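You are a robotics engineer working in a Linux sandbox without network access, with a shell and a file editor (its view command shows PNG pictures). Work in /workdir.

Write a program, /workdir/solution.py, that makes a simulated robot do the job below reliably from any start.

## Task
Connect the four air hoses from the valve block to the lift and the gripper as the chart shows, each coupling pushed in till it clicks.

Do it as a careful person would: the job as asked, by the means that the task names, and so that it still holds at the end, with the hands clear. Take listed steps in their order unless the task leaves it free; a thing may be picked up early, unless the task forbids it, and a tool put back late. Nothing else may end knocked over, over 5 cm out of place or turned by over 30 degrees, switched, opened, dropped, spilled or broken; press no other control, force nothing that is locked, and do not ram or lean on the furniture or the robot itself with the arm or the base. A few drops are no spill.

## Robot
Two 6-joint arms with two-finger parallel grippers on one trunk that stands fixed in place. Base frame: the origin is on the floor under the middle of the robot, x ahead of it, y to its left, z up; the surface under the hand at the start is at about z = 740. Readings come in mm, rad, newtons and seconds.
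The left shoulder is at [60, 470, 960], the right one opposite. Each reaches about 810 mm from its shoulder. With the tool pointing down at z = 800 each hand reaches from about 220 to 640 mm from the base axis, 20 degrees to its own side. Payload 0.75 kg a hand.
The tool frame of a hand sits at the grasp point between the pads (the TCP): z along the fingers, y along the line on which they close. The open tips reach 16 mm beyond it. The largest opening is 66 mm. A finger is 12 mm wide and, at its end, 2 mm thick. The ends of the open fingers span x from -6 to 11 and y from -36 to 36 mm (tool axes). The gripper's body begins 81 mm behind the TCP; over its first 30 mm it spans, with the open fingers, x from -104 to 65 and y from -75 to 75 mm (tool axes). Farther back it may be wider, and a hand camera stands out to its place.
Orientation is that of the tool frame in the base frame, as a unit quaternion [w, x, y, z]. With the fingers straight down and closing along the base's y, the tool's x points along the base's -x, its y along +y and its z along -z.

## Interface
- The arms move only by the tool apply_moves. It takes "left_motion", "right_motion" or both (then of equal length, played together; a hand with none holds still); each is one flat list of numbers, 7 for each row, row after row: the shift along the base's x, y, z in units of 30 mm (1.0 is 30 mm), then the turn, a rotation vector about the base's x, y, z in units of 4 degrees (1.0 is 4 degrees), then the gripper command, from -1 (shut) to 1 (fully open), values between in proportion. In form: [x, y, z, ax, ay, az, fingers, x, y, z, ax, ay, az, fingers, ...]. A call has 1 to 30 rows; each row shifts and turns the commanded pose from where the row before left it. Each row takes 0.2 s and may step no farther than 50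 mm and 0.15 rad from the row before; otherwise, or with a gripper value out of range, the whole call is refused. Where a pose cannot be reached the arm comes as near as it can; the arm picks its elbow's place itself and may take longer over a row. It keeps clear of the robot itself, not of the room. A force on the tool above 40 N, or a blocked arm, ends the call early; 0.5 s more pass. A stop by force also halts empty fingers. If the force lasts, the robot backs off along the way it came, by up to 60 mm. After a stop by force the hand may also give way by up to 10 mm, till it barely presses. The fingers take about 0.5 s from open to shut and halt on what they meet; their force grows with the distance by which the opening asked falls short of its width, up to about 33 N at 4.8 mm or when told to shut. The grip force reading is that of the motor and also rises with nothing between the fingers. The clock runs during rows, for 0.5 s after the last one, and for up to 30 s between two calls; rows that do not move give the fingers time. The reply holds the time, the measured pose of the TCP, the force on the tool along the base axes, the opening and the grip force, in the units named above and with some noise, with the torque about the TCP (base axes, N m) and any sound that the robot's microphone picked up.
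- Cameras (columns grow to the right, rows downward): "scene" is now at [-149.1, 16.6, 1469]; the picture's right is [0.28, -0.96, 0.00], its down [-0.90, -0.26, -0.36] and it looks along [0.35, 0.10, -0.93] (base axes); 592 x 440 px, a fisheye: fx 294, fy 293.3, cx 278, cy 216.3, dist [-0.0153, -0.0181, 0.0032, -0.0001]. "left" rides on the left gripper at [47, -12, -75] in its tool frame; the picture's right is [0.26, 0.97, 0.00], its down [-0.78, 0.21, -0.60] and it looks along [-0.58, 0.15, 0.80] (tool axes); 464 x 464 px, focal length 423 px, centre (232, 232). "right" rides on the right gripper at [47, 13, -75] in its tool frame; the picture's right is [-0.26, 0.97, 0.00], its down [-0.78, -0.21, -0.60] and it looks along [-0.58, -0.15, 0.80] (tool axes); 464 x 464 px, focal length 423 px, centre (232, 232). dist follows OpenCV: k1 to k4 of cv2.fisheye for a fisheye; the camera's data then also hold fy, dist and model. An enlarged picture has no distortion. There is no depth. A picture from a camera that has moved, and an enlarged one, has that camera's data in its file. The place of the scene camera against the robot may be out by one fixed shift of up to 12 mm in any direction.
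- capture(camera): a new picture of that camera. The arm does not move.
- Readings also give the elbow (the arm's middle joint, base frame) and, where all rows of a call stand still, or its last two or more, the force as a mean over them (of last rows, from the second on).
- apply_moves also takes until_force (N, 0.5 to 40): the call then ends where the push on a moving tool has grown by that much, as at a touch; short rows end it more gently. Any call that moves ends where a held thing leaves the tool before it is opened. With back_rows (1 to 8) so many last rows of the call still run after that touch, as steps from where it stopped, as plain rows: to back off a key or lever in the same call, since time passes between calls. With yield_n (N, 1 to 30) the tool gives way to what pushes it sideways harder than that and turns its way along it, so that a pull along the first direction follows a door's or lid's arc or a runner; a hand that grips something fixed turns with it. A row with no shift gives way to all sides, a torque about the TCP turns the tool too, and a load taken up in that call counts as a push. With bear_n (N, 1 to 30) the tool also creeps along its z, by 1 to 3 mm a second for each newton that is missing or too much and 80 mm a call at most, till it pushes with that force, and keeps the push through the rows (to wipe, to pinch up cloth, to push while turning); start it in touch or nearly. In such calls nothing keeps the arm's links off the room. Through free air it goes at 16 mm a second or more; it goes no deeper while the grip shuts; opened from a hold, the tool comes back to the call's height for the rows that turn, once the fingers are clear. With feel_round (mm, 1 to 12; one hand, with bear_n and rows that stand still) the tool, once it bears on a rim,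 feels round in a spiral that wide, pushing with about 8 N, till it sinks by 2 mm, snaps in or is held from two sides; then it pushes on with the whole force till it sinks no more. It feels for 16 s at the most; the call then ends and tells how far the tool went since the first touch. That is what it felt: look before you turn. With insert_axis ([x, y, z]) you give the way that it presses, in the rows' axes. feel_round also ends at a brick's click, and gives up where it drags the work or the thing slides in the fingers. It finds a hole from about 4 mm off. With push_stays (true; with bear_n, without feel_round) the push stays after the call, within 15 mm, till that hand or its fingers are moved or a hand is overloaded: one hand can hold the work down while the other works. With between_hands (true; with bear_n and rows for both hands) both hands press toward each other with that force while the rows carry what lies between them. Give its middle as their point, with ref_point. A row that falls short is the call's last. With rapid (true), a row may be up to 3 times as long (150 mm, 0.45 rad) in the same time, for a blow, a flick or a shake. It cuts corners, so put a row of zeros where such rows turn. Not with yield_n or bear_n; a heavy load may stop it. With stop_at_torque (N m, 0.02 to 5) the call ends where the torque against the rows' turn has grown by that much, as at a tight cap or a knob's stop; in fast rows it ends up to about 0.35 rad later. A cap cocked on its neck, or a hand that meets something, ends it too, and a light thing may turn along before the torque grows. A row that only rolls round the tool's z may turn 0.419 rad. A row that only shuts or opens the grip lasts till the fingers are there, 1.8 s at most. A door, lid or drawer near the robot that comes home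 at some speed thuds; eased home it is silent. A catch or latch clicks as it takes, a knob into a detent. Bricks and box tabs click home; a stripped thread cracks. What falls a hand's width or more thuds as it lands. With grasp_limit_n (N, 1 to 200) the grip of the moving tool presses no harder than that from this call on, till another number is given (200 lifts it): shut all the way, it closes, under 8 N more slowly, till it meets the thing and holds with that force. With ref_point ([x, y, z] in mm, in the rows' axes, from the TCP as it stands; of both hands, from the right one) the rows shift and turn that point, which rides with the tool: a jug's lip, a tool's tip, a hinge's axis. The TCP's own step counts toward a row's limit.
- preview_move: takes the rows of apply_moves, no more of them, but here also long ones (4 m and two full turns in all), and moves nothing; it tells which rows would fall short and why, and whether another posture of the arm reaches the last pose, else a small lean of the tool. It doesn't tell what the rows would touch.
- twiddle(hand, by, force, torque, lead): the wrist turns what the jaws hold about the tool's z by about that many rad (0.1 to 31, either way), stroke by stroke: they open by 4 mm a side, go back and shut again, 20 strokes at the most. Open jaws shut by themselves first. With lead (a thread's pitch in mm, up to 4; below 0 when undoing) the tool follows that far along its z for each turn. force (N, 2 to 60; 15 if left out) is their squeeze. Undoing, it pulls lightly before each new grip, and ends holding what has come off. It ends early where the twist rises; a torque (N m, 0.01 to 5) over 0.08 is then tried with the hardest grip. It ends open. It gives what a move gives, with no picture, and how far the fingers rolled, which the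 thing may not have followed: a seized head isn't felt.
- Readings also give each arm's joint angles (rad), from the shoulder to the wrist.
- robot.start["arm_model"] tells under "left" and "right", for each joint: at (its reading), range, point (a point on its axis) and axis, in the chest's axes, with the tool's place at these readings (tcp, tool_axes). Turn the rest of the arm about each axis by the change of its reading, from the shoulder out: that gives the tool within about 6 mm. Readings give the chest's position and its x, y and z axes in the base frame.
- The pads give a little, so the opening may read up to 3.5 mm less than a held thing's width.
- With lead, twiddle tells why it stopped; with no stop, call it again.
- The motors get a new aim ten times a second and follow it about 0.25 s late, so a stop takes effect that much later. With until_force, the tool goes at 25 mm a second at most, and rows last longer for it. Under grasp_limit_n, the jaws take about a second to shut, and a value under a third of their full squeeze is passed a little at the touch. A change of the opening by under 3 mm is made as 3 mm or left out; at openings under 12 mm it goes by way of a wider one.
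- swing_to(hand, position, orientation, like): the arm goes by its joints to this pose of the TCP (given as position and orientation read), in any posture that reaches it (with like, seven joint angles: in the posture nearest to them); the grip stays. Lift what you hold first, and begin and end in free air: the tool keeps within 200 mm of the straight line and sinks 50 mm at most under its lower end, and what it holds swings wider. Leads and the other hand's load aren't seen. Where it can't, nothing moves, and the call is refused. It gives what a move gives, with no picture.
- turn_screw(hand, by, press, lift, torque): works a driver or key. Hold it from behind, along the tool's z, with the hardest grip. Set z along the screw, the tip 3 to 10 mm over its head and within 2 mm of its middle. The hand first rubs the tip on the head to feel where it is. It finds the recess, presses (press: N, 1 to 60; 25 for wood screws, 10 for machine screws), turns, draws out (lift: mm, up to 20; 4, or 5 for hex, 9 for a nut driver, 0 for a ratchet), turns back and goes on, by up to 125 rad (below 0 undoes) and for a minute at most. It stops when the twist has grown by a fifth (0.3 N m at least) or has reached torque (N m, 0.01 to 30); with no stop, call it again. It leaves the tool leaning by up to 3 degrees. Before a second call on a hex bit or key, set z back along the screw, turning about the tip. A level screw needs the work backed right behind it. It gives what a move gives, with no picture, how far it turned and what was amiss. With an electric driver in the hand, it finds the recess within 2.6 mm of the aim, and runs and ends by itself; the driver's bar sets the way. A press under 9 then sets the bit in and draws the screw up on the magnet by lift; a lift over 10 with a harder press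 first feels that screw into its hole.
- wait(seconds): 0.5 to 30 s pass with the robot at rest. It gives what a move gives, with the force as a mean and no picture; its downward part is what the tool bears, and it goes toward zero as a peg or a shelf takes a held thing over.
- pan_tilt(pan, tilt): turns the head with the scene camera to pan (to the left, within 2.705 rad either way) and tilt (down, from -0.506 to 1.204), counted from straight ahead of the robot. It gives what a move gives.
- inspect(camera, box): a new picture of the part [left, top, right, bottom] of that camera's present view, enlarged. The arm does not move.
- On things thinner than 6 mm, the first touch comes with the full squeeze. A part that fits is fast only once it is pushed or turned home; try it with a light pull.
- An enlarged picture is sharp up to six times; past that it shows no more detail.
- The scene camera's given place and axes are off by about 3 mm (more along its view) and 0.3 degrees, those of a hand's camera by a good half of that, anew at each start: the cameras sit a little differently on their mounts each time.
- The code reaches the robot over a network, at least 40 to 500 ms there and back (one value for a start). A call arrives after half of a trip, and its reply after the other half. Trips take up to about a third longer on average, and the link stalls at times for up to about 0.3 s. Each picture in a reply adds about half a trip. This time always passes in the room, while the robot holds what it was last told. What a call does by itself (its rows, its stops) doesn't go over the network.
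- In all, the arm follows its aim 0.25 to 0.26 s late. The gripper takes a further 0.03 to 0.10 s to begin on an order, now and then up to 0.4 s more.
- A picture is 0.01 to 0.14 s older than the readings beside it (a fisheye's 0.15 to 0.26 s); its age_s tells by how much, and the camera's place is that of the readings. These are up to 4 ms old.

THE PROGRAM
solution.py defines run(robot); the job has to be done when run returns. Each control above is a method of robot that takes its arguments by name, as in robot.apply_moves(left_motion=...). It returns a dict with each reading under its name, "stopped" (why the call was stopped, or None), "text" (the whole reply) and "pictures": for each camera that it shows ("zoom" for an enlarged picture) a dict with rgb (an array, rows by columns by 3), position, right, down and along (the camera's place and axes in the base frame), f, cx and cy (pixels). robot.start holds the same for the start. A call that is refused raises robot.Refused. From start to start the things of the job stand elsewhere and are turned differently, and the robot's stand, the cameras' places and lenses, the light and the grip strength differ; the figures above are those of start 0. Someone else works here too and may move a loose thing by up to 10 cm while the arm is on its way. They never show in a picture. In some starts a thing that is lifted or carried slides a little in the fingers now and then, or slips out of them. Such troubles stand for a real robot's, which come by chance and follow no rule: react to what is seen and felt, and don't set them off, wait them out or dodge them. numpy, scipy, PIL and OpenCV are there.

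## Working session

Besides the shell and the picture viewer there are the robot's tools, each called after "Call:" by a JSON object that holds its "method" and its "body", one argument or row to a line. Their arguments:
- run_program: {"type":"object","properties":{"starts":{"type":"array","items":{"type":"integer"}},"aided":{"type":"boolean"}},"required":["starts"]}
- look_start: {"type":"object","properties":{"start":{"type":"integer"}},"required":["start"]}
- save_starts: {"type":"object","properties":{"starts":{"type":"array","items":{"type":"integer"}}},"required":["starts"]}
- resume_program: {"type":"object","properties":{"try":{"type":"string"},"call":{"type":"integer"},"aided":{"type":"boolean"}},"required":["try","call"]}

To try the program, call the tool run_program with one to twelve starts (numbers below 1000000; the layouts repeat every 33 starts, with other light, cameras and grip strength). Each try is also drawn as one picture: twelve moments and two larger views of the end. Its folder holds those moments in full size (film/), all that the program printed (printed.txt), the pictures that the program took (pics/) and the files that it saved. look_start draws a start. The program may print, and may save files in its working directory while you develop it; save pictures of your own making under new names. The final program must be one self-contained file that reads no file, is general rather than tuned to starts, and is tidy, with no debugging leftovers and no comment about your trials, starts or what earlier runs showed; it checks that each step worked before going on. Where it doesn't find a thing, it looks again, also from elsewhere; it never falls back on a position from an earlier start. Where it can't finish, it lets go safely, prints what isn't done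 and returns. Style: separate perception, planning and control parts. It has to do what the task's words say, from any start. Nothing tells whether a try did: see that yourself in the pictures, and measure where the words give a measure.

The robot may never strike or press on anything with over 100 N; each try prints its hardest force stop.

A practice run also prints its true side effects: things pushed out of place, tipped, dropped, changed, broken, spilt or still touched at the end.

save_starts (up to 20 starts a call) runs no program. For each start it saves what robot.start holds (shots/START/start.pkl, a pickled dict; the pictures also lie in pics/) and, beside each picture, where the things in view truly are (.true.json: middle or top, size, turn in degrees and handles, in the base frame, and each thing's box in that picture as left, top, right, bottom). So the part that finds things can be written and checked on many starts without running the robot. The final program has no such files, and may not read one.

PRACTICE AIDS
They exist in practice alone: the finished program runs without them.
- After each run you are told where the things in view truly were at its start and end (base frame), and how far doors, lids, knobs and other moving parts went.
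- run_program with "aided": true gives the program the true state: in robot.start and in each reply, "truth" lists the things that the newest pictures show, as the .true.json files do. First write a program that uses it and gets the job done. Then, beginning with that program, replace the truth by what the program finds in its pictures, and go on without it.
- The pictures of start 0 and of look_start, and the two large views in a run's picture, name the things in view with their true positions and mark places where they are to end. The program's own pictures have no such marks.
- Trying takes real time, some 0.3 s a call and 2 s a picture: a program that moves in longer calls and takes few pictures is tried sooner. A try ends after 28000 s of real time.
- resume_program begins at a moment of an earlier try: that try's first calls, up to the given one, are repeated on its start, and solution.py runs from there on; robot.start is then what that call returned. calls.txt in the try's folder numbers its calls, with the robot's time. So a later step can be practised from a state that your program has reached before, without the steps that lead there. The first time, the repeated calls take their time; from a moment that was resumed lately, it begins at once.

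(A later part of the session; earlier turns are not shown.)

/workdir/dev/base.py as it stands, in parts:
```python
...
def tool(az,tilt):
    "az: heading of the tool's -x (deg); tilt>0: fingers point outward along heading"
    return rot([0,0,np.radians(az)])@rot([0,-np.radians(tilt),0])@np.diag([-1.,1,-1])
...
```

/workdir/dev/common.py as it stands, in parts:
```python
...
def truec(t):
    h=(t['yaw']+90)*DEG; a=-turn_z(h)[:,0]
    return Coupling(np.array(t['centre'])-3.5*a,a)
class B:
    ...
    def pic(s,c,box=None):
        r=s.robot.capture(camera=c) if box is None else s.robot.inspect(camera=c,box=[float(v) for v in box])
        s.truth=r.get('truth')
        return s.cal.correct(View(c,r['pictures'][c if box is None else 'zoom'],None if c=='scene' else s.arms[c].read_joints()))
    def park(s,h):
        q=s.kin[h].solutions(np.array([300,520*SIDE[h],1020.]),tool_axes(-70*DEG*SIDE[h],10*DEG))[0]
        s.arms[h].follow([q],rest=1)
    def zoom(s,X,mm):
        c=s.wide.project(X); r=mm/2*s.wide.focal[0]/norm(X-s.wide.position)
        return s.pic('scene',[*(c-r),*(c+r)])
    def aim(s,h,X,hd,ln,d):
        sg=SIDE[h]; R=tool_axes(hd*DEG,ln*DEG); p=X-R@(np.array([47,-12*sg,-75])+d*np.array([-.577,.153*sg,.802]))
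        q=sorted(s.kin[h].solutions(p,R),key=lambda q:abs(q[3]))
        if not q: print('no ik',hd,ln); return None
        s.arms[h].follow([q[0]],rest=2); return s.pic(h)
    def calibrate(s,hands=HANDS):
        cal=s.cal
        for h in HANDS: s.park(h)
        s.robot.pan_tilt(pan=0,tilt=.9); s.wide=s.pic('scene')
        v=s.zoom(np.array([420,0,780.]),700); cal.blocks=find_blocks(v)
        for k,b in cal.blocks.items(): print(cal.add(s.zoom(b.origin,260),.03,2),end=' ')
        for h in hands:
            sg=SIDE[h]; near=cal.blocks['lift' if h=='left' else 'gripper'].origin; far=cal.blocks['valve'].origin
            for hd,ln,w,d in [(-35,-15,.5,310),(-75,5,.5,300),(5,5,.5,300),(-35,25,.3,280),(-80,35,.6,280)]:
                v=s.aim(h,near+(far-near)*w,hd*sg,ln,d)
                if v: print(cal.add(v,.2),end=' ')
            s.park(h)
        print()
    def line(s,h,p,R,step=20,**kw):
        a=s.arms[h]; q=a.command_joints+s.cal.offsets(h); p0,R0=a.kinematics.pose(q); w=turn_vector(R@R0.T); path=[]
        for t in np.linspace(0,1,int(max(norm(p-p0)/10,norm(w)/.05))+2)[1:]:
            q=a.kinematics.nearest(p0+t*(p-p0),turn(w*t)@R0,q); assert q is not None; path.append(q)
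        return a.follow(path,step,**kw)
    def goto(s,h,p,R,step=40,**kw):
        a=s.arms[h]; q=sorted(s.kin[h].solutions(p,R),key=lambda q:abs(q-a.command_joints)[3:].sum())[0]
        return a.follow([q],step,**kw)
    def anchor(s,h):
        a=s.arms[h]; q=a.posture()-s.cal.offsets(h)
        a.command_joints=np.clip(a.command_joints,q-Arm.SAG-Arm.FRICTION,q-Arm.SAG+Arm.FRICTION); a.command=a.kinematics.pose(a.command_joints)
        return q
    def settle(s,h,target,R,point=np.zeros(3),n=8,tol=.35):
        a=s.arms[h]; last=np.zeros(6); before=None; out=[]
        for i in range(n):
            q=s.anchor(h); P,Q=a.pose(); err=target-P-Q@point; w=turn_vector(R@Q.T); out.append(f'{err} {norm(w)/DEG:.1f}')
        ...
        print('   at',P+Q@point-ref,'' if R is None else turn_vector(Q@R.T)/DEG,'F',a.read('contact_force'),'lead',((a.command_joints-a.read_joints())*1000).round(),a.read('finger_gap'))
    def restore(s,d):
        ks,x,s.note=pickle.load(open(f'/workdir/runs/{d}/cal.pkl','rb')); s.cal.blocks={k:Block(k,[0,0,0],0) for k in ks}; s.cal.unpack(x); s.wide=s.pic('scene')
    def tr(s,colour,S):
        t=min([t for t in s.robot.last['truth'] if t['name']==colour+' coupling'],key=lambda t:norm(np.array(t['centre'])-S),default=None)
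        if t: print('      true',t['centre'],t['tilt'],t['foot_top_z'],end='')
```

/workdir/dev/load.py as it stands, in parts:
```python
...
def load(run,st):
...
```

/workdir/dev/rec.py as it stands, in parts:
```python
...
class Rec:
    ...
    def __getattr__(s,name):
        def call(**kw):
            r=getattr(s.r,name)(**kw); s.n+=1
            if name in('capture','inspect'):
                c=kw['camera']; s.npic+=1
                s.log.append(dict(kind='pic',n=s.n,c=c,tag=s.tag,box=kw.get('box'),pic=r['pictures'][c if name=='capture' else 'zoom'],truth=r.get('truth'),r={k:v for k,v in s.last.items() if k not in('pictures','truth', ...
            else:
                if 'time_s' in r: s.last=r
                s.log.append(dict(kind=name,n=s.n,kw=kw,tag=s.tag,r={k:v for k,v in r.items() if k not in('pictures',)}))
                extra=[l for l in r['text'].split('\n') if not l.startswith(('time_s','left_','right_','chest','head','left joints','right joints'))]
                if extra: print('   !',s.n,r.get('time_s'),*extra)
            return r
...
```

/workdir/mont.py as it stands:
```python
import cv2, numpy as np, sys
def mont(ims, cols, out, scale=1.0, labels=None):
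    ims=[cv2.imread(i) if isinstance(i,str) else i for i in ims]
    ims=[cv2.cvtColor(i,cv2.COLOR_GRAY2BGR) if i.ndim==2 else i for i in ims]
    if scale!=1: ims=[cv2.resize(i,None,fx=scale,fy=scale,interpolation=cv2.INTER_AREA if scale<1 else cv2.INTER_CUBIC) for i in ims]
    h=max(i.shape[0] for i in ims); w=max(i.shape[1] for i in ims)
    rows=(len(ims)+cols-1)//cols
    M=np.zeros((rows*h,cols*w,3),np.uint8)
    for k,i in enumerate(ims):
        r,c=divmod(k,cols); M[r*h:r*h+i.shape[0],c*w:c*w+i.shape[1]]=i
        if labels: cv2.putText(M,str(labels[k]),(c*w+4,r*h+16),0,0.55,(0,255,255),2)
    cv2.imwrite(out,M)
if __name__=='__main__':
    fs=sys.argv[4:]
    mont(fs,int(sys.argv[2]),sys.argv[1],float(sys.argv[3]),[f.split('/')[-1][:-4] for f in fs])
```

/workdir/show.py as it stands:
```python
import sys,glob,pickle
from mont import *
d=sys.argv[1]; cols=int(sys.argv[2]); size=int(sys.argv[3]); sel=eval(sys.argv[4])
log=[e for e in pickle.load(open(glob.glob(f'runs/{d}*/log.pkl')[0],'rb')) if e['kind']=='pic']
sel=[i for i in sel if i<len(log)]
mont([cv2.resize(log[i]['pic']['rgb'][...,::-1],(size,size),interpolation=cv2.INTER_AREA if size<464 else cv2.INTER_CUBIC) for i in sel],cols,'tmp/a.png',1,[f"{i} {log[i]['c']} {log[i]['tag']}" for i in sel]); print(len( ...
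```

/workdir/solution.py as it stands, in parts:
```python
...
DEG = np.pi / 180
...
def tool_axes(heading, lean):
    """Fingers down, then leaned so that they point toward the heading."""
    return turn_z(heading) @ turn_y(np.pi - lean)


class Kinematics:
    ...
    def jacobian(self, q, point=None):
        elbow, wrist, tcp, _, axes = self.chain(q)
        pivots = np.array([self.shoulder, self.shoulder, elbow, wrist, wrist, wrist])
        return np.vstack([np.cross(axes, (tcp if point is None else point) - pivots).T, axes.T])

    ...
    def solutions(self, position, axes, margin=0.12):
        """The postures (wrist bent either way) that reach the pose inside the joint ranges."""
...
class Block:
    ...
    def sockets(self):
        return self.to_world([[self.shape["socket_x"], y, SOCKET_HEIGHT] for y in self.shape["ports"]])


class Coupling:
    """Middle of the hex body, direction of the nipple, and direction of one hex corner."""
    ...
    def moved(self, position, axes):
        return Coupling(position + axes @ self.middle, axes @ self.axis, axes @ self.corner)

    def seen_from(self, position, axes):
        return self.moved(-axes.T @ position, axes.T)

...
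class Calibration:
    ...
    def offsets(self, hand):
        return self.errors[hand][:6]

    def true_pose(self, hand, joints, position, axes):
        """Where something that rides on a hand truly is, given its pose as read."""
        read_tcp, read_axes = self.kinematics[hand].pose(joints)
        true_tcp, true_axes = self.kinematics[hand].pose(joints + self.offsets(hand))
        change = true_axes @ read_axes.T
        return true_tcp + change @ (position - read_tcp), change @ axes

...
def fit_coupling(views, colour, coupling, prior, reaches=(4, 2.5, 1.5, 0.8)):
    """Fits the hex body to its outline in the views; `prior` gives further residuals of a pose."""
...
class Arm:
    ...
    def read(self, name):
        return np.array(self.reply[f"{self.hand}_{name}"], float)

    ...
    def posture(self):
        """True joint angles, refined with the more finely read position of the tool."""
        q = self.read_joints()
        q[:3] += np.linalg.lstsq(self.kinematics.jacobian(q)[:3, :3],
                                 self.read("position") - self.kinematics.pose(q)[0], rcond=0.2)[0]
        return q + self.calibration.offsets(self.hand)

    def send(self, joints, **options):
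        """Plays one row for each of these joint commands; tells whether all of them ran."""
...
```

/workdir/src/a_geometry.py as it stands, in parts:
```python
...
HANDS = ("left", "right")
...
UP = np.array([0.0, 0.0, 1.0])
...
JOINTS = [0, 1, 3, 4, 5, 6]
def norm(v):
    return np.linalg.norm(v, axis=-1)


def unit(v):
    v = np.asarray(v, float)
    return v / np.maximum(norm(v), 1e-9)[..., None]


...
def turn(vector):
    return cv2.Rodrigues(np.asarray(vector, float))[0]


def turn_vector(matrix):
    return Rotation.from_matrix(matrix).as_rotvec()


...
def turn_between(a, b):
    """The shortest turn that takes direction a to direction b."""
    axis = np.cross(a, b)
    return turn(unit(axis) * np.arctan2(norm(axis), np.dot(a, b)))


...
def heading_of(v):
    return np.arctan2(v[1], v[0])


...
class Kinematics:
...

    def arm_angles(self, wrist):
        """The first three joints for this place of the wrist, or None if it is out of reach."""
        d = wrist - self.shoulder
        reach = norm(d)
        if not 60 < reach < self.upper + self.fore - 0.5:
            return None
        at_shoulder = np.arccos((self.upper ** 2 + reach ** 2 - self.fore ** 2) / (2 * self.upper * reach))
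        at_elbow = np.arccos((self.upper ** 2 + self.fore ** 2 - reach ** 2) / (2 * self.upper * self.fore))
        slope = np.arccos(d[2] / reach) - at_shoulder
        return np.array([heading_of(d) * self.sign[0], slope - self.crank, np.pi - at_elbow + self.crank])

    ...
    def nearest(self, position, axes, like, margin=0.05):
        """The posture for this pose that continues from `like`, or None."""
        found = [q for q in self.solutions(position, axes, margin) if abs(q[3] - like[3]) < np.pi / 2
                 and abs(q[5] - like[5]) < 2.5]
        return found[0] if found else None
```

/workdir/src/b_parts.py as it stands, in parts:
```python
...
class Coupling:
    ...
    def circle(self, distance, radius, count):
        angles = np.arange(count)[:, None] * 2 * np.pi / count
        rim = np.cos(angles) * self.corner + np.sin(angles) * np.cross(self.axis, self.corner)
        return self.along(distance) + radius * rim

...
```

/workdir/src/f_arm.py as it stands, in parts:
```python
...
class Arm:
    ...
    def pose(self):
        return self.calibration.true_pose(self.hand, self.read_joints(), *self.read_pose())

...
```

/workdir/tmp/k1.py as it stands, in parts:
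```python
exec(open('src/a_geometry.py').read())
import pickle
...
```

Call:
{"method": "resume_program", "body": {
  "try": "011_start0",
  "call": 69,
  "aided": true
}}

```text
start 0: the program ran to its end; ended at 164 s after 39 calls; force stops 2, the hardest at 40 N; side effects: air blue hose a is still touched; picture: runs/013_start0/film.png
truly, at the start (base frame, mm): yellow hose middle [364.0, 342.0, 743.0]; yellow coupling middle [267.0, 397.0, 746.0], turned -106.0 degrees; yellow coupling middle [252.0, 347.0, 746.0], turned -106.0 degrees; green hose middle [367.0, -253.0, 743.0]; green coupling middle [262.0, -213.0, 746.0], turned -98.0 degrees; green coupling middle [255.0, -264.0, 746.0], turned -98.0 degrees; blue hose middle [485.0, 265.0, 743.0]; blue coupling middle [374.0, 274.0, 746.0], turned -81.0 degrees; blue coupling middle [382.0, 223.0, 746.0], turned -81.0 degrees; red hose middle [530.0, -354.0, 743.0]; red coupling middle [419.0, -352.0, 746.0], turned -78.0 degrees; red coupling middle [429.0, -403.0, 746.0], turned -78.0 degrees
truly, at the end (base frame, mm): yellow hose middle [364.0, 342.0, 743.0]; yellow coupling middle [267.0, 397.0, 746.0], turned -106.0 degrees; yellow coupling middle [252.0, 347.0, 746.0], turned -106.0 degrees; green hose middle [367.0, -253.0, 743.0]; green coupling middle [262.0, -213.0, 746.0], turned -98.0 degrees; green coupling middle [255.0, -264.0, 746.0], turned -98.0 degrees; blue hose middle [525.0, 54.0, 808.0]; blue coupling middle [486.0, 32.0, 815.0], turned -133.0 degrees; blue coupling middle [435.0, 148.0, 754.0], turned -85.0 degrees; red hose middle [530.0, -354.0, 743.0]; red coupling middle [419.0, -352.0, 746.0], turned -78.0 degrees; red coupling middle [429.0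, -403.0, 746.0], turned -78.0 degrees; hose chart middle [745.0, 66.0, 873.0], turned -101.0 degrees
6.67] [2.1  1.85 0.56] F [-5.4 19.4  6. ] lead [ 21.   5.  -2.  11. -16.   6.] 0.0
   ! 26 147.1 stops so far: 2, the hardest at 40 N
      true [486.0, 32.0, 815.0] 10 [789.0, 840.0]   at [ -6.21  10.95 -16.56] [2.1  1.85 0.56] F [-4.3 18.7  4.5] lead [ 21.  12.  -0.  10. -15.   6.] 0.0
   ! 27 148.6 stops so far: 2, the hardest at 40 N
      true [486.0, 32.0, 815.0] 10 [789.0, 840.0]   at [ -6.14  10.98 -16.55] [2.14 1.89 0.62] F [-10.6  23.    5.4] lead [ 21.  18.   1.   9. -13.   5.] 0.0
   ! 28 150.1 stops so far: 2, the hardest at 40 N
      true [486.0, 32.0, 815.0] 9 [789.0, 840.0]   at [ -6.22  11.06 -16.52] [1.98 1.73 0.62] F [-9.7 22.4  4.7] lead [21. 28. -6.  8. -3.  5.] 0.0
   ! 29 151.6 stops so far: 2, the hardest at 40 N
      true [486.0, 32.0, 815.0] 9 [789.0, 840.0]   at [ -6.32  11.15 -16.51] [1.9  1.65 0.63] F [-7.7 20.7  6.3] lead [21. 35. -6.  7.  1.  5.] 0.0
   ! 30 153.0 stops so far: 2, the hardest at 40 N
      true [486.0, 32.0, 815.0] 9 [789.0, 840.0]   at [ -6.33  11.27 -16.49] [1.85 1.61 0.63] F [-9.8 21.9  8.2] lead [ 21.  43. -10.   6.   7.   5.] 0.0
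   ! 31 154.5 stops so far: 2, the hardest at 40 N
      true [486.0, 32.0, 815.0] 9 [789.0, 840.0]   at [ -6.31  11.25 -16.47] [1.77 1.53 0.63] F [-11.   22.8   7.6] lead [ 21.  51. -10.   5.  11.   4.] 0.0
   ! 32 156.0 stops so far: 2, the hardest at 40 N
      true [486.0, 32.0, 815.0] 9 [789.0, 840.0]   at [ -6.41  11.45 -16.44] [1.65 1.41 0.64] F [-1.4 13.7 11.6] lead [ 21.  61. -17.   4.  21.   4.] 0.0
   ! 34 157.7 stops so far: 2, the hardest at 40 N
   at [ -6.45  11.11 -16.69] [1.36 1.05 0.36] F [-5.7 14.9 -3.3] lead [  0.   6. -12.   0.  14.   5.] 0.0
   ! 35 159.2 stops so far: 2, the hardest at 40 N
      true [486.0, 32.0, 815.0] 9 [789.0, 840.0]   at [ -6.45  11.01 -16.69] [1.36 1.05 0.36] F [-9.4 18.9 -7.5] lead [  0.  -1. -16.   1.  11.   5.] 0.0
   ! 36 160.6 stops so far: 2, the hardest at 40 N
      true [486.0, 32.0, 815.0] 9 [789.0, 840.0]   at [ -6.36  10.8  -16.7 ] [1.28 1.13 0.39] F [-19.8  27.2 -12.2] lead [  0. -10. -17.   1.   6.   5.] 0.0
   ! 37 162.1 stops so far: 2, the hardest at 40 N
      true [486.0, 32.0, 815.0] 9 [789.0, 840.0]   at [ -6.49  10.93 -16.79] [1.36 1.21 0.39] F [-10.8  19.1 -11.9] lead [  0. -17. -23.   2.   2.   5.] 0.0
   ! 38 163.5 stops so far: 2, the hardest at 40 N
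      true [486.0, 32.0, 815.0] 9 [789.0, 840.0]   at [ -6.35  10.69 -16.79] [1.28 1.13 0.39] F [-17.3  26.6 -13.6] lead [  0. -24. -26.   4.  -1.   5.] 0.0
```

```bash
cd /workdir && sed -i "s/'chest','head',/'chest','head','stops so far',/" dev/rec.py; grep -v "40 N$" runs/013_start0/printed.txt | head -14 | cut -c1-330; python3 show.py 013 3 400 "range(1,7)"
```

```text
      true [485.0, 36.0, 813.0] 3 [789.0, 838.0]      true [485.0, 36.0, 813.0] 3 [789.0, 838.0]   at [  4.14  27.01 -21.87] [3.31 2.08 1.84] F [-5.   1.   3.7] lead [ 16. -15.  -6.  12.  -8. -16.] 25.2
      true [485.0, 36.0, 813.0] 3 [789.0, 838.0]   at [  5.12  23.25 -21.58] [3.19 2.19 1.72] F [-9.6 10.   0.2] lead [ 17. -14.  -7.  12.  -8. -15.] 25.6
      true [486.0, 32.0, 814.0] 10 [788.0, 839.0]   at [  5.02  20.64 -16.5 ] [2.94 1.83 1.53] F [-16.5  18.   -2.5] lead [ 16. -15.  -8.  12.  -8.  -4.] 25.4
   ! 9 126.2 stops so far: 1, the hardest at 40 N stopped in row 4 (left hand): the force on the tool passed its limit at 40 N (the readings are from after the stop); the commanded pose is now the measured one
   ! 12 130.5 stops so far: 2, the hardest at 40 N stopped in row 3 (left hand): the force on the tool passed its limit at 40 N (the readings are from after the stop); the commanded pose is now the measured one
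  settle [ -5.02 -20.64  16.5 ] 3.8 [ -4.99 -20.28  16.41] 3.4 [ -4.65 -21.15  16.23] 3.7 [ -3.83 -20.2   16.43] 3.6 [ -3.73 -19.89  16.52] 3.6 [ -3.95 -20.81  16.34] 3.7 [ -3.52 -19.7   16.12] 3.6 [ -3.47 -19.65  16.22] 3.7
[ 0.78  1.02  0.75  0.01  1.25 -0.08]
      true [486.0, 32.0, 814.0] 10 [789.0, 840.0]   at [ -6.27  10.8  -16.94] [2.39 2.29 0.57] F [-6.  18.9 -0.3] lead [ 21. -33.   4.  14. -40.   6.] 0.0
      true [486.0, 32.0, 814.0] 10 [789.0, 840.0]   at [ -6.24  10.77 -16.9 ] [2.19 2.09 0.57] F [-16.   27.4  -2.9] lead [ 21. -21.  -5.  13. -28.   6.] 0.0
      true [486.0, 32.0, 814.0] 10 [789.0, 840.0]   at [ -6.26  10.89 -16.8 ] [2.23 2.13 0.57] F [-14.8  26.7  -3.2] lead [ 21. -16.  -3.  12. -27.   6.] 0.0
      true [486.0, 32.0, 815.0] 10 [789.0, 840.0]   at [ -6.31  10.95 -16.7 ] [2.22 1.97 0.55] F [-11.4  23.2  -2.1] lead [ 21.  -8.   1.  13. -26.   6.] 0.0
      true [486.0, 32.0, 815.0] 10 [789.0, 840.0]   at [ -6.33  10.97 -16.7 ] [2.22 1.97 0.56] F [-10.9  23.4  -1.2] lead [ 21.  -3.   2.  12. -24.   6.] 0.0
      true [486.0, 32.0, 815.0] 10 [789.0, 840.0]   at [ -6.13  10.97 -16.67] [2.1  1.85 0.56] F [-5.4 19.4  6. ] lead [ 21.   5.  -2.  11. -16.   6.] 0.0
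      true [486.0, 32.0, 815.0] 10 [789.0, 840.0]   at [ -6.21  10.95 -16.56] [2.1  1.85 0.56] F [-4.3 18.7  4.5] lead [ 21.  12.  -0.  10. -15.   6.] 0.0
7
```

View /workdir/tmp/a.png

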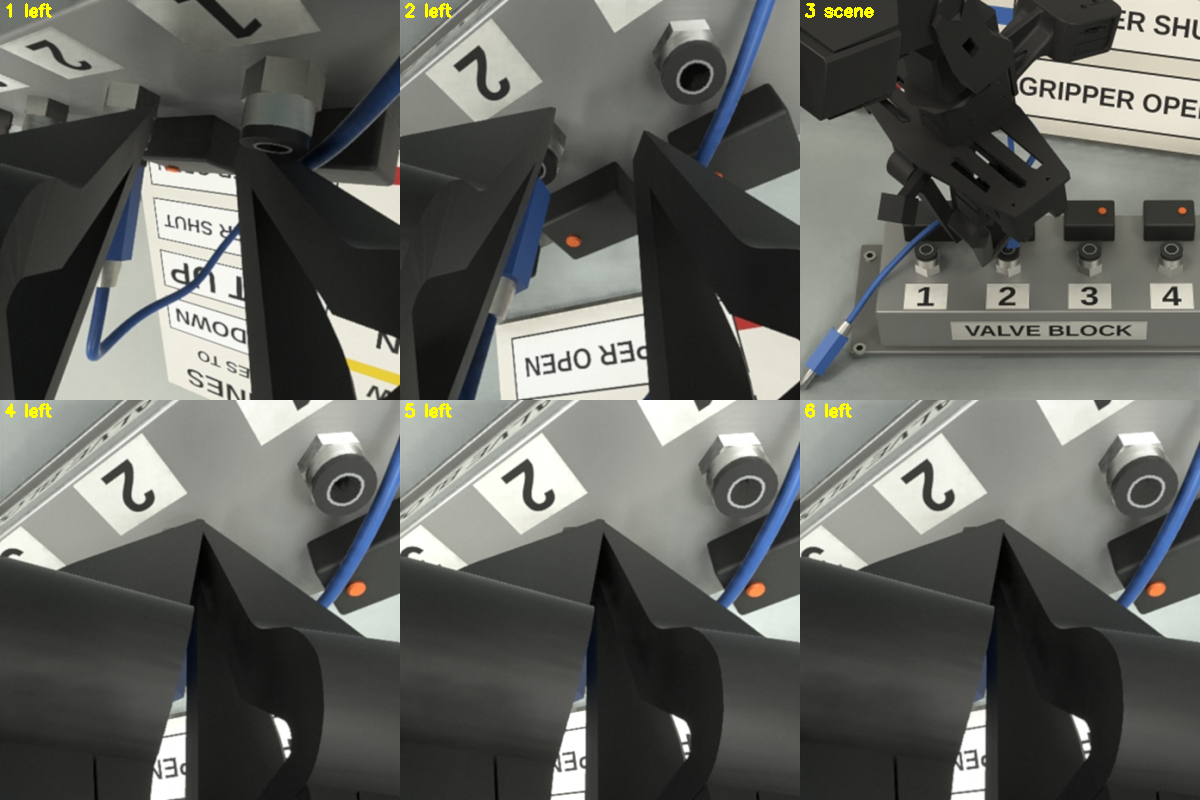

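```bash
cd /workdir && cat > exp.py <<'E'
def main(b):
    h='left'; a=b.arms[h]; k=a.kinematics; D=[]
    rng=np.random.default_rng(1)
    for p,R in [([380,270,860.],tool_axes(9*DEG,-35*DEG)),([480,35,900.],tool_axes(-80*DEG,55*DEG)),([330,150,900.],tool_axes(-60*DEG,15*DEG))]:
        p=np.array(p); q=sorted(k.solutions(p,R),key=lambda q:abs(q[3]))[0]
        a.reply=b.robot.swing_to(hand=h,position=list(p),orientation=list(np.roll(Rotation.from_matrix(R).as_quat(),1)),like=list(np.insert(q,2,0)))
        a.command=(p,R); a.command_joints=q; print(q,(q-a.posture())*1000,a.read('position')-p)
        a.send([q]*3); print((q-a.posture())*1000)
        d=[]
        for x in list(range(3,25,3))+list(range(21,-25,-3))+list(range(-21,25,3))+[-24,24,-10,10,10]:
            c=q+x/1000; a.send([c+(a.command_joints-c)*t for t in(.4,.1,0)]); d.append([x,*((a.posture()-q)*1000),*(k.jacobian(q).T@np.r_[a.read('contact_force')/1000,a.read('ft_torque')])])
        D.append(d)
    b.note['D']=np.array(D)
E
cat src/*.py dev/common.py exp.py > solution.py
```

```text
(no output)
```

Call:
{"method": "run_program", "body": {
  "starts": [0,1],
  "aided": true
}}

```text
start 0: the program ran to its end; ended at 182 s after 141 calls; force stops 0; side effects: none; picture: runs/014_start0/film.png
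truly, at the start (base frame, mm): yellow hose middle [364.0, 342.0, 743.0]; yellow coupling middle [267.0, 397.0, 746.0], turned -106.0 degrees; yellow coupling middle [252.0, 347.0, 746.0], turned -106.0 degrees; green hose middle [367.0, -253.0, 743.0]; green coupling middle [262.0, -213.0, 746.0], turned -98.0 degrees; green coupling middle [255.0, -264.0, 746.0], turned -98.0 degrees; blue hose middle [485.0, 265.0, 743.0]; blue coupling middle [374.0, 274.0, 746.0], turned -81.0 degrees; blue coupling middle [382.0, 223.0, 746.0], turned -81.0 degrees; red hose middle [530.0, -354.0, 743.0]; red coupling middle [419.0, -352.0, 746.0], turned -78.0 degrees; red coupling middle [429.0, -403.0, 746.0], turned -78.0 degrees
truly, at the end (base frame, mm): yellow hose middle [364.0, 342.0, 743.0]; yellow coupling middle [267.0, 397.0, 746.0], turned -106.0 degrees; yellow coupling middle [252.0, 347.0, 746.0], turned -106.0 degrees; green hose middle [367.0, -253.0, 743.0]; green coupling middle [262.0, -213.0, 746.0], turned -98.0 degrees; green coupling middle [255.0, -264.0, 746.0], turned -98.0 degrees; blue hose middle [485.0, 265.0, 743.0]; blue coupling middle [374.0, 274.0, 746.0], turned -81.0 degrees; blue coupling middle [382.0, 223.0, 746.0], turned -81.0 degrees; red hose middle [530.0, -354.0, 743.0]; red coupling middle [419.0, -352.0, 746.0], turned -78.0 degrees; red coupling middle [429.0, -403.0, 746.0], turned -78.0 degrees; hose chart middle [745.0, 66.0, 873.0], turned -101.0 degrees
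[0.4  0.58 1.54 0.31 1.56 0.47] [-4.13 -6.34  2.59  7.05 -1.07 -5.56] [-0.5  0.  -2.2]
[-3.14 -8.45  1.21  5.05 -1.07 -1.56]
[ 0.61  0.61  1.5   1.26  0.66 -1.7 ] [  4.65  -9.39 -14.98  17.43  -2.67 -14.87] [ -2.9   5.7 -12.7]
[  4.62 -10.36 -15.11   6.43  -0.67  -6.87]
[ 0.85  0.17  1.93  0.07  0.78 -0.25] [  5.8  -24.38  -3.4   -3.22   3.87   9.27] [  0.2   2.8 -11. ]
[  5.98 -23.8   -3.54  -1.22  -0.13   9.27]

start 1: the program ran to its end; ended at 174 s after 141 calls; force stops 0; side effects: none; picture: runs/014_start1/film.png
truly, at the start (base frame, mm): yellow hose middle [553.0, 436.0, 743.0]; yellow coupling middle [446.0, 470.0, 746.0], turned -94.0 degrees; yellow coupling middle [442.0, 418.0, 746.0], turned -94.0 degrees; green hose middle [531.0, -207.0, 743.0]; green coupling middle [422.0, -231.0, 746.0], turned -64.0 degrees; green coupling middle [445.0, -278.0, 746.0], turned -64.0 degrees; blue hose middle [563.0, 343.0, 743.0]; blue coupling middle [452.0, 331.0, 746.0], turned -70.0 degrees; blue coupling middle [469.0, 282.0, 746.0], turned -70.0 degrees; red hose middle [492.0, -395.0, 743.0]; red coupling middle [382.0, -373.0, 746.0], turned -87.0 degrees; red coupling middle [384.0, -425.0, 746.0], turned -87.0 degrees
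truly, at the end (base frame, mm): yellow coupling middle [446.0, 470.0, 746.0], turned -94.0 degrees; yellow coupling middle [442.0, 418.0, 746.0], turned -94.0 degrees; green hose middle [531.0, -207.0, 743.0]; green coupling middle [422.0, -231.0, 746.0], turned -64.0 degrees; green coupling middle [445.0, -278.0, 746.0], turned -64.0 degrees; blue hose middle [563.0, 343.0, 743.0]; blue coupling middle [452.0, 331.0, 746.0], turned -70.0 degrees; blue coupling middle [469.0, 282.0, 746.0], turned -70.0 degrees; red hose middle [492.0, -395.0, 743.0]; red coupling middle [382.0, -373.0, 746.0], turned -87.0 degrees; red coupling middle [384.0, -425.0, 746.0], turned -87.0 degrees; hose chart middle [750.0, 115.0, 873.0], turned -74.0 degrees
[0.4  0.58 1.54 0.31 1.56 0.47] [-1.28 -5.02  0.16  7.05  2.9  -8.57] [ 0.1  0.9 -2.5]
[-1.03 -6.12 -1.05  5.05  2.9  -7.57]
[ 0.61  0.61  1.5   1.26  0.66 -1.7 ] [  5.35  -8.72 -15.27   5.5   -0.68  -4.96] [ -1.9   5.3 -11.3]
[  5.39  -9.1  -14.64   3.5   -0.68  -4.96]
[ 0.85  0.17  1.93  0.07  0.78 -0.25] [  4.47 -30.03   5.5   -1.23  -7.09   3.28] [  0.3   2.1 -11.2]
[  4.27 -29.48   4.8    0.77  -7.09   3.28]
```

```bash
cd /workdir && cat > tmp/t.py <<'E'
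import sys; sys.path.insert(0,'dev')
from load import *
ims=[]
D=[pickle.load(open(f'runs/014_start{s}/cal.pkl','rb'))[2]['D'] for s in(0,1)]
for i in range(3):
  for j in range(6):
    im=np.full((260,260,3),255,np.uint8)
    for g in range(-30,41,10):
        cv2.line(im,(130+4*g,0),(130+4*g,260),(200,)*3 if g else (0,0,0)); cv2.line(im,(0,150-4*g),(260,150-4*g),(200,)*3 if g else (0,0,0))
    for d,col in zip(D,[(255,0,0),(0,0,255)]):
        P=np.int32(np.c_[130+4*d[i][:,0],150-4*d[i][:,1+j]]); cv2.polylines(im,[P[:-5]],False,col,1,cv2.LINE_AA)
        for p in P[-5:]: cv2.circle(im,tuple(int(v) for v in p),3,col)
    ims.append(im)
  print([ [round(float(np.polyfit((d[i][:,0]-d[i][:,1+j])/1000,d[i][:,7+j],1)[0])) for j in range(6)] for d in D])
mont(ims,6,'tmp/a.png')
E
python3 tmp/t.py
```

```text
[[-16, -56, -37, -3, -23, -10], [-15, -55, -17, -14, -43, -8]]
[[-54, -87, -105, -4, -27, -4], [-52, -91, -103, -3, -19, -3]]
[[-22, -84, -97, -20, -48, -5], [-16, -80, -101, -15, -61, -7]]
```

View /workdir/tmp/a.png

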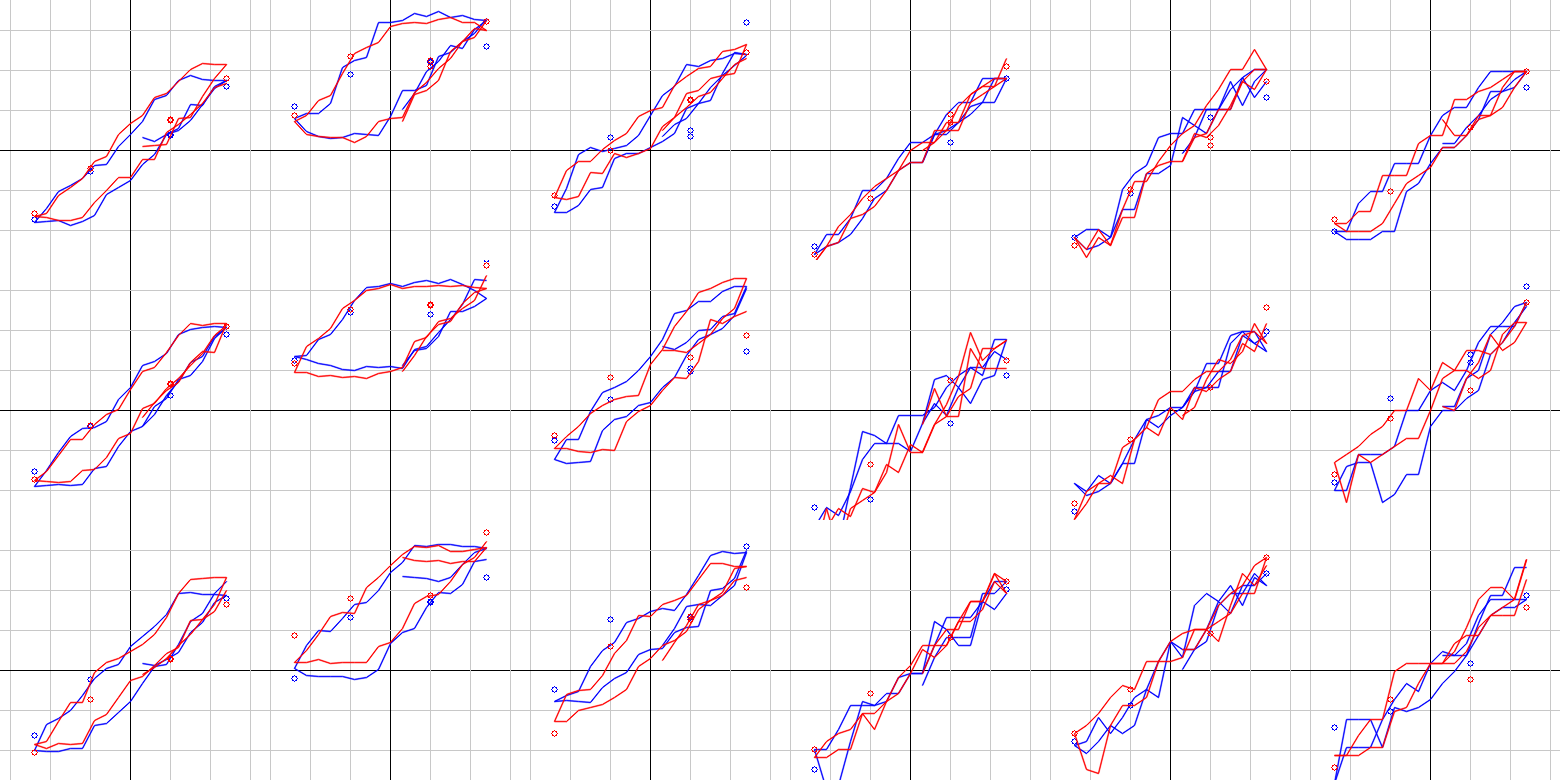

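```bash
cd /workdir && cat > tmp/t.py <<'E'
import sys; sys.path.insert(0,'dev')
from load import *
cal,V,log=load(14,0); k=cal.kinematics['left']; o=[]
for e in log:
    r=e['r']; q=np.array(r['left_joint angles'])[JOINTS]; R=Rotation.from_quat(np.roll(r['left_orientation'],-1)).as_matrix(); p=np.array(r['left_position'])
    P,Q=k.pose(q); o.append(np.r_[p-P,turn_vector(R@Q.T)*1000,(k.nearest(p,R,q)-q)*1000])
o=np.array(o); print(o.mean(0),o.std(0))
for e in log[47:62]:
    r=e['r']; print(r['time_s'],r['left_joint angles'],r['left_position'],r['left_orientation'],r['left_contact_force'],r['left_ft_torque'])
print(log[48]['r']['text'][-500:]); print(log[48]['r'].keys())
E
python3 tmp/t.py
```

```text
[ 0.01 -0.04  0.08 -0.47 -0.33  0.72  0.08 -0.46  0.55  0.5  -0.74  0.36] [0.3  0.24 0.34 1.17 1.37 1.26 0.71 0.79 0.98 1.86 1.4  1.94]
62.2 [0.606, 0.623, 0.0, 1.52, 1.239, 0.658, -1.688] [477.1, 40.7, 887.3] [0.339, 0.569, 0.688, -0.296] [-3.3, 2.9, 2.5] [0.04, 0.03, -0.06]
63.5 [0.606, 0.625, 0.0, 1.518, 1.25, 0.656, -1.696] [477.7, 40.1, 887.7] [0.342, 0.568, 0.687, -0.297] [-3.8, 3.0, 1.7] [0.0, 0.09, -0.04]
64.7 [0.606, 0.627, 0.0, 1.518, 1.253, 0.656, -1.702] [477.3, 39.8, 887.2] [0.341, 0.569, 0.687, -0.297] [-2.9, 2.0, 1.2] [0.05, -0.02, 0.03]
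66.0 [0.611, 0.63, 0.0, 1.518, 1.258, 0.66, -1.702] [474.6, 37.3, 885.9] [0.339, 0.569, 0.686, -0.301] [-0.7, 0.7, 1.1] [0.05, -0.07, -0.06]
67.3 [0.613, 0.63, 0.0, 1.52, 1.255, 0.661, -1.695] [472.9, 36.9, 884.7] [0.336, 0.569, 0.687, -0.302] [-1.9, 2.3, 0.6] [0.0, 0.0, 0.03]
68.6 [0.618, 0.634, 0.0, 1.524, 1.262, 0.661, -1.693] [470.2, 35.1, 882.5] [0.333, 0.567, 0.689, -0.306] [-1.9, 1.5, 1.7] [0.02, -0.05, 0.01]
69.8 [0.62, 0.641, 0.0, 1.524, 1.258, 0.672, -1.684] [467.1, 34.8, 878.7] [0.327, 0.566, 0.69, -0.31] [-2.0, 1.5, 1.5] [0.0, -0.05, 0.02]
71.1 [0.623, 0.641, 0.0, 1.525, 1.264, 0.675, -1.681] [464.4, 33.3, 878.3] [0.323, 0.566, 0.69, -0.314] [-1.7, 1.9, 0.7] [-0.03, -0.06, 0.03]
72.4 [0.628, 0.641, 0.0, 1.527, 1.265, 0.672, -1.677] [462.3, 31.3, 877.3] [0.322, 0.565, 0.691, -0.315] [0.8, 0.5, 1.2] [-0.05, 0.05, -0.08]
73.7 [0.63, 0.644, 0.0, 1.534, 1.274, 0.67, -1.676] [460.0, 30.9, 874.5] [0.318, 0.562, 0.695, -0.317] [0.9, -0.3, 1.8] [0.04, -0.01, -0.03]
74.9 [0.63, 0.646, 0.0, 1.534, 1.274, 0.675, -1.682] [458.8, 30.7, 873.5] [0.317, 0.564, 0.693, -0.318] [-1.0, -0.2, 2.3] [0.07, 0.0, 0.05]
76.2 [0.63, 0.646, 0.0, 1.532, 1.265, 0.675, -1.682] [458.8, 31.2, 872.3] [0.317, 0.567, 0.691, -0.316] [-3.2, 2.2, 1.0] [-0.01, -0.02, 0.0]
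77.4 [0.63, 0.646, 0.0, 1.531, 1.267, 0.674, -1.682] [459.8, 31.0, 872.6] [0.318, 0.567, 0.691, -0.316] [-3.3, 2.5, 1.0] [0.03, 0.04, 0.01]
78.7 [0.63, 0.648, 0.0, 1.531, 1.262, 0.667, -1.686] [461.6, 32.1, 872.4] [0.321, 0.569, 0.691, -0.311] [-4.1, 1.8, -0.3] [-0.03, -0.09, 0.03]
80.0 [0.625, 0.648, 0.0, 1.529, 1.265, 0.667, -1.693] [464.2, 33.4, 873.1] [0.323, 0.568, 0.691, -0.309] [-2.1, 0.3, -0.1] [-0.03, -0.01, 0.06]
t_orientation: [-0.01, -0.002, 1.0, -0.008]
right_contact_force: [-0.5, -0.3, 0.6]
right_mean force: [0.04, 0.1, -0.18]
right_ft_torque: [0.02, 0.02, -0.04]
right_finger_gap: 66.0
right_grasp_force: 0.0
right_joint angles: [0.733, 0.229, 0.0, 1.408, 0.002, 1.531, 0.728]
right_elbow: [153.0, -386.1, 1239.0]
left joints allow a turn about the tool's z of: [1.222, -4.712]
chest position: [0.2, 0.1, 960.0]
chest axes: [[1.0, 0.0, 0.0], [0.0, 1.0, 0.0], [0.0, 0.0, 1.0]]
head pan, tilt: [0.279, 1.201]
dict_keys(['stopped', 'text', 'time_s', 'left_position', 'left_orientation', 'left_contact_force', 'left_mean force', 'left_ft_torque', 'left_finger_gap', 'left_grasp_force', 'left_joint angles', 'left_elbow', 'right_position', 'right_orientation', 'right_contact_force', 'right_mean force', 'right_ft_torque', 'right_finger_gap', 'right_grasp_force', 'right_joint angles', 'right_elbow', "left joints allow a turn about the tool's z of", 'chest position', 'chest axes', 'head pan, tilt', 'truth'])
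```

```bash
cd /workdir && cat > src/f_arm.py <<'E'


# ======================================================================================
# Control: one arm
# ======================================================================================

class Arm:
    """Moves one arm through true (calibrated) postures and keeps track of its command."""

    DEAD_BAND = np.array([0.010, 0.028, 0.011, 0.002, 0.003, 0.009])    # of each joint's friction, rad
    STIFFNESS = np.array([43.0, 265.0, 227.0, 10.4, 37.0, 10.4]) * 1000  # N mm for one rad

    def __init__(self, robot, hand, calibration):
        self.robot, self.hand, self.calibration = robot, hand, calibration
        self.kinematics = calibration.kinematics[hand]
        self.reply = robot.start
        self.opening = self.read("finger_gap")
        self.anchor()

    def anchor(self):
        """Notes that the robot's command now equals the measured pose."""
        self.command, self.command_joints, self.trim = self.read_pose(), self.read_joints(), np.zeros(6)

    def take_over(self):
        """Sets the robot's command to a known pose: the present one."""
        self.anchor()
        self.reply = self.robot.swing_to(hand=self.hand, position=self.read("position").tolist(),
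                                         orientation=unit(self.read("orientation")).tolist(),
                                         like=self.read("joint angles").tolist())

    def read(self, name):
        return np.array(self.reply[f"{self.hand}_{name}"], float)

    def read_pose(self):
        return self.read("position"), Rotation.from_quat(np.roll(self.read("orientation"), -1)).as_matrix()

    def read_joints(self):
        """The joint readings, refined with the more finely read pose of the tool."""
        q = self.read("joint angles")[JOINTS]
        return q + self.kinematics.step(q, *self.read_pose(), damping=150.0)

    def pose(self):
        return self.calibration.true_pose(self.hand, self.read_joints(), *self.read_pose())

    def posture(self):
        return self.read_joints() + self.calibration.offsets(self.hand)

    def command_for(self, q):
        """The joint command under which the arm comes to rest in the true posture q."""
        return q - self.calibration.offsets(self.hand) - np.array([0, 0.016, 0.005, 0, 0, 0]) + self.trim

    def send(self, joints, **options):
        """Plays one row for each of these joint commands; tells whether all of them ran."""
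        grip = float(np.clip(self.opening / 33 - 1, -1, 1))
        for first in range(0, len(joints), 30):
            rows = []
            for q in joints[first:first + 30]:
                position, axes = self.kinematics.pose(q)
                rows += [*((position - self.command[0]) / 30), *(turn_vector(axes @ self.command[1].T) / (4 * DEG)), grip]
                self.command, self.command_joints = (position, axes), q
            self.reply = self.robot.apply_moves(**{f"{self.hand}_motion": [float(v) for v in rows]}, **options)
            if self.reply["stopped"] or "out of reach" in self.reply["text"]:
                self.anchor()
                return False
        return True

    def follow(self, path, step=40.0, rest=0, **options):
        """Goes through the postures at `step` mm a row, easing in and out."""
        knots = [self.command_joints] + [self.command_for(q) for q in path]
        dense = [knots[0]]
        for a, b in zip(knots, knots[1:]):
            dense += list(np.linspace(a, b, int(np.abs(b - a).max() / 0.04) + 2)[1:])
        poses = [self.kinematics.pose(q) for q in dense]
        rate = min(0.135, step / 200)
        rows = np.cumsum([0] + [max(norm(p1 - p0) / step, norm(turn_vector(r1 @ r0.T)) / rate,
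                                    np.abs(q1 - q0).max() / (1.6 * rate), 1e-6)
                                for (p0, r0), (p1, r1), q0, q1 in zip(poses, poses[1:], dense, dense[1:])])
        count = int(np.ceil(rows[-1] + (2 if rows[-1] > 2 else 0)))
        speeds = np.minimum(np.minimum(np.arange(1, count + 1), np.arange(count, 0, -1)), 3)
        marks = np.cumsum(speeds) / speeds.sum() * rows[-1]
        joints = list(np.array([np.interp(marks, rows, column) for column in np.transpose(dense)]).T)
        return self.send(joints + joints[-1:] * rest, **options)

    def settle(self, q, tolerance=0.6, tries=5):
        """Brings the TCP to its place in posture q, with each joint's slack taken up for a descent."""
        target, axes = self.kinematics.pose(q)
        way = np.where(self.kinematics.step(q, target - UP, axes) < 0, -1, 1)
        self.trim = way * self.DEAD_BAND / 2
        for _ in range(tries):
            command = self.command_for(q)
            back = way * (self.DEAD_BAND + 0.002)
            self.send([command - back * share for share in (1, 1, 0.6, 0.3, 0.12, 0.04, 0, 0)])
            miss = self.pose()[0] - target
            print('     miss', miss, (self.posture() - q) * 1000)
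            if norm(miss) < tolerance:
                return True
            self.trim += 0.8 * self.kinematics.step(self.posture(), target, axes)
        return False

    def set_opening(self, opening, rows=2, **options):
        self.opening = opening
        return self.send([self.command_joints] * rows, **options)
E
python3 - <<'E'
s=open('src/a_geometry.py').read()
s=s.replace('''    def arm_angles(''','''    def step(self, q, position, axes, damping=10.0):
        """The small change of the joints that takes the tool from posture q to a pose close by."""
        here, turned = self.pose(q)
        slope = self.jacobian(q) * np.array([1, 1, 1, 150, 150, 150])[:, None]
        miss = np.r_[position - here, 150 * turn_vector(axes @ turned.T)]
        return np.linalg.solve(slope.T @ slope + damping ** 2 * np.eye(6), slope.T @ miss)

    def arm_angles(''')
open('src/a_geometry.py','w').write(s)
s=open('dev/common.py').read()
s=s[:s.index("    def line(")]+'''    def line(s,h,p,R,step=20,**kw):
        a=s.arms[h]; q=a.posture(); p0,R0=a.kinematics.pose(q); w=turn_vector(R@R0.T); path=[]
        for t in np.linspace(0,1,int(max(norm(p-p0)/15,norm(w)/.05))+2)[1:]:
            q=a.kinematics.nearest(p0+t*(p-p0),turn(w*t)@R0,q); assert q is not None; path.append(q)
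        return a.follow(path,step,**kw)
    def goto(s,h,p,R,step=40,**kw):
        a=s.arms[h]; q=sorted(s.kin[h].solutions(p,R),key=lambda q:abs(q-a.command_joints)[3:].sum())[0]
        return a.follow([q],step,**kw)
    def settle(s,h,p,R,**kw):
        a=s.arms[h]; return a.settle(a.kinematics.nearest(p,R,a.posture()),**kw)
    def state(s,h,point=np.zeros(3),ref=0,R=None):
        a=s.arms[h]; P,Q=a.pose(); F=a.read('mean force' if h+'_mean force' in a.reply else 'contact_force')
        print(' at',(P+Q@point-ref).round(1),'' if R is None else (turn_vector(Q@R.T)/DEG).round(1),'F',F.round(1),a.read('finger_gap'))
        s.note.setdefault('K',[]).append((a.command_joints-a.read_joints(),a.kinematics.jacobian(a.read_joints()).T@np.r_[F/1000,a.read('ft_torque')]))
'''+s[s.index("    def restore"):]
s=s.replace("        for h in HANDS: s.park(h)\n","        for h in HANDS: s.arms[h].take_over(); s.park(h)\n")
s=s.replace("print('      true',t['centre'],t['tilt'],t['foot_top_z'],end='')","print(' T',*[int(v) for v in t['centre']],t['tilt'],end='')")
open('dev/common.py','w').write(s)
E
cat > exp.py <<'E'
def main(b):
    T=[t for t in b.robot.start['truth'] if t['name']=='blue coupling']; c=truec(max(T,key=lambda t:t['centre'][1]))
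    b.calibrate(['left']); h='left'; a=b.arms[h]; print(vars(a.kinematics))
    b.robot.tag='c'
    V=[b.aim(h,c.middle,hd,ln,d) for hd,ln,d in [(-80,0,170),(10,-35,170)]]
    flat=lambda k:np.r_[k.axis[2]/.02]
    c=fit_coupling([v for v in V if v],'blue',c,flat,(8,6,4,2.5,1.5,.8))
    hd=heading_of(-c.axis); R=tool_axes(hd,-35*DEG); G=np.array([1.5,0,12.5]); p=c.middle-R@G
    a.opening=34
    b.goto(h,p+[0,0,25],R,20); b.settle(h,p+[0,0,10],R,tolerance=1); b.robot.tag='g'; V.append(b.pic(h))
    c=fit_coupling(V,'blue',c,flat); p=c.middle-R@G
    b.line(h,p,R,2,rest=2); b.state(h,G,c.middle,R)
    a.set_opening(0); held=c.seen_from(*a.pose()); held=Coupling(held.middle*[1,0,1],held.axis*[1,0,1],np.array([0,0,1.])); print(vars(held))
    def inhand(held):
        v=b.pic(h); w=held.moved(*a.pose())
        k=fit_coupling([v],'blue',w,lambda k:np.r_[(k.middle-w.middle)/1.5,(k.axis-w.axis)/.04,(k.corner-w.corner)/.05]).seen_from(*a.pose()); print('held',k.middle,k.axis,k.tip); return k
    inhand(held)
    b.line(h,p+[0,0,150],R,20,rest=2); held=inhand(held)
    S=b.cal.blocks['valve'].sockets()[1]; R=tool_axes(-85*DEG,55*DEG); b.robot.tag='i'; R=turn_between(R@held.axis,-UP)@R
    b.goto(h,S+[0,0,150]-R@held.tip,R,30); b.line(h,S+[0,0,15]-R@held.tip,R,15,rest=2); print(a.posture()); inhand(held)
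    b.settle(h,S+[0,0,6]-R@held.tip,R); b.pic(h); b.zoom(S+[0,0,15],110)
    for i in range(3): a.send([a.command_joints]); b.state(h,held.tip,S,R)
    b.note.update(held=vars(held),S=S,R=R,cmd=a.command_joints,trim=a.trim.copy(),n=b.robot.n); print('call',b.robot.n)
    for z in (1,-3,-8):
        b.line(h,S+[0,0,z]-R@held.tip,R,1.2,rest=3); b.tr('blue',S); b.state(h,held.tip,S,R)
    b.pic(h)
    for f in range(2,30,2):
        q=a.kinematics.nearest(S+[0,0,-11]-R@held.tip,R,a.posture())
        cmd=a.command_for(q)-a.kinematics.jacobian(q,S)[2]*f/Arm.STIFFNESS
        a.send([(a.command_joints+cmd)/2]+[cmd]*4); print(f,end=''); b.tr('blue',S); b.state(h,held.tip,S,R)
        if 'heard' in a.reply['text'] or a.reply['stopped']: break
    b.pic(h); b.zoom(S+[0,0,15],110)
E
cat src/*.py dev/common.py exp.py > solution.py
```

```text
(no output)
```

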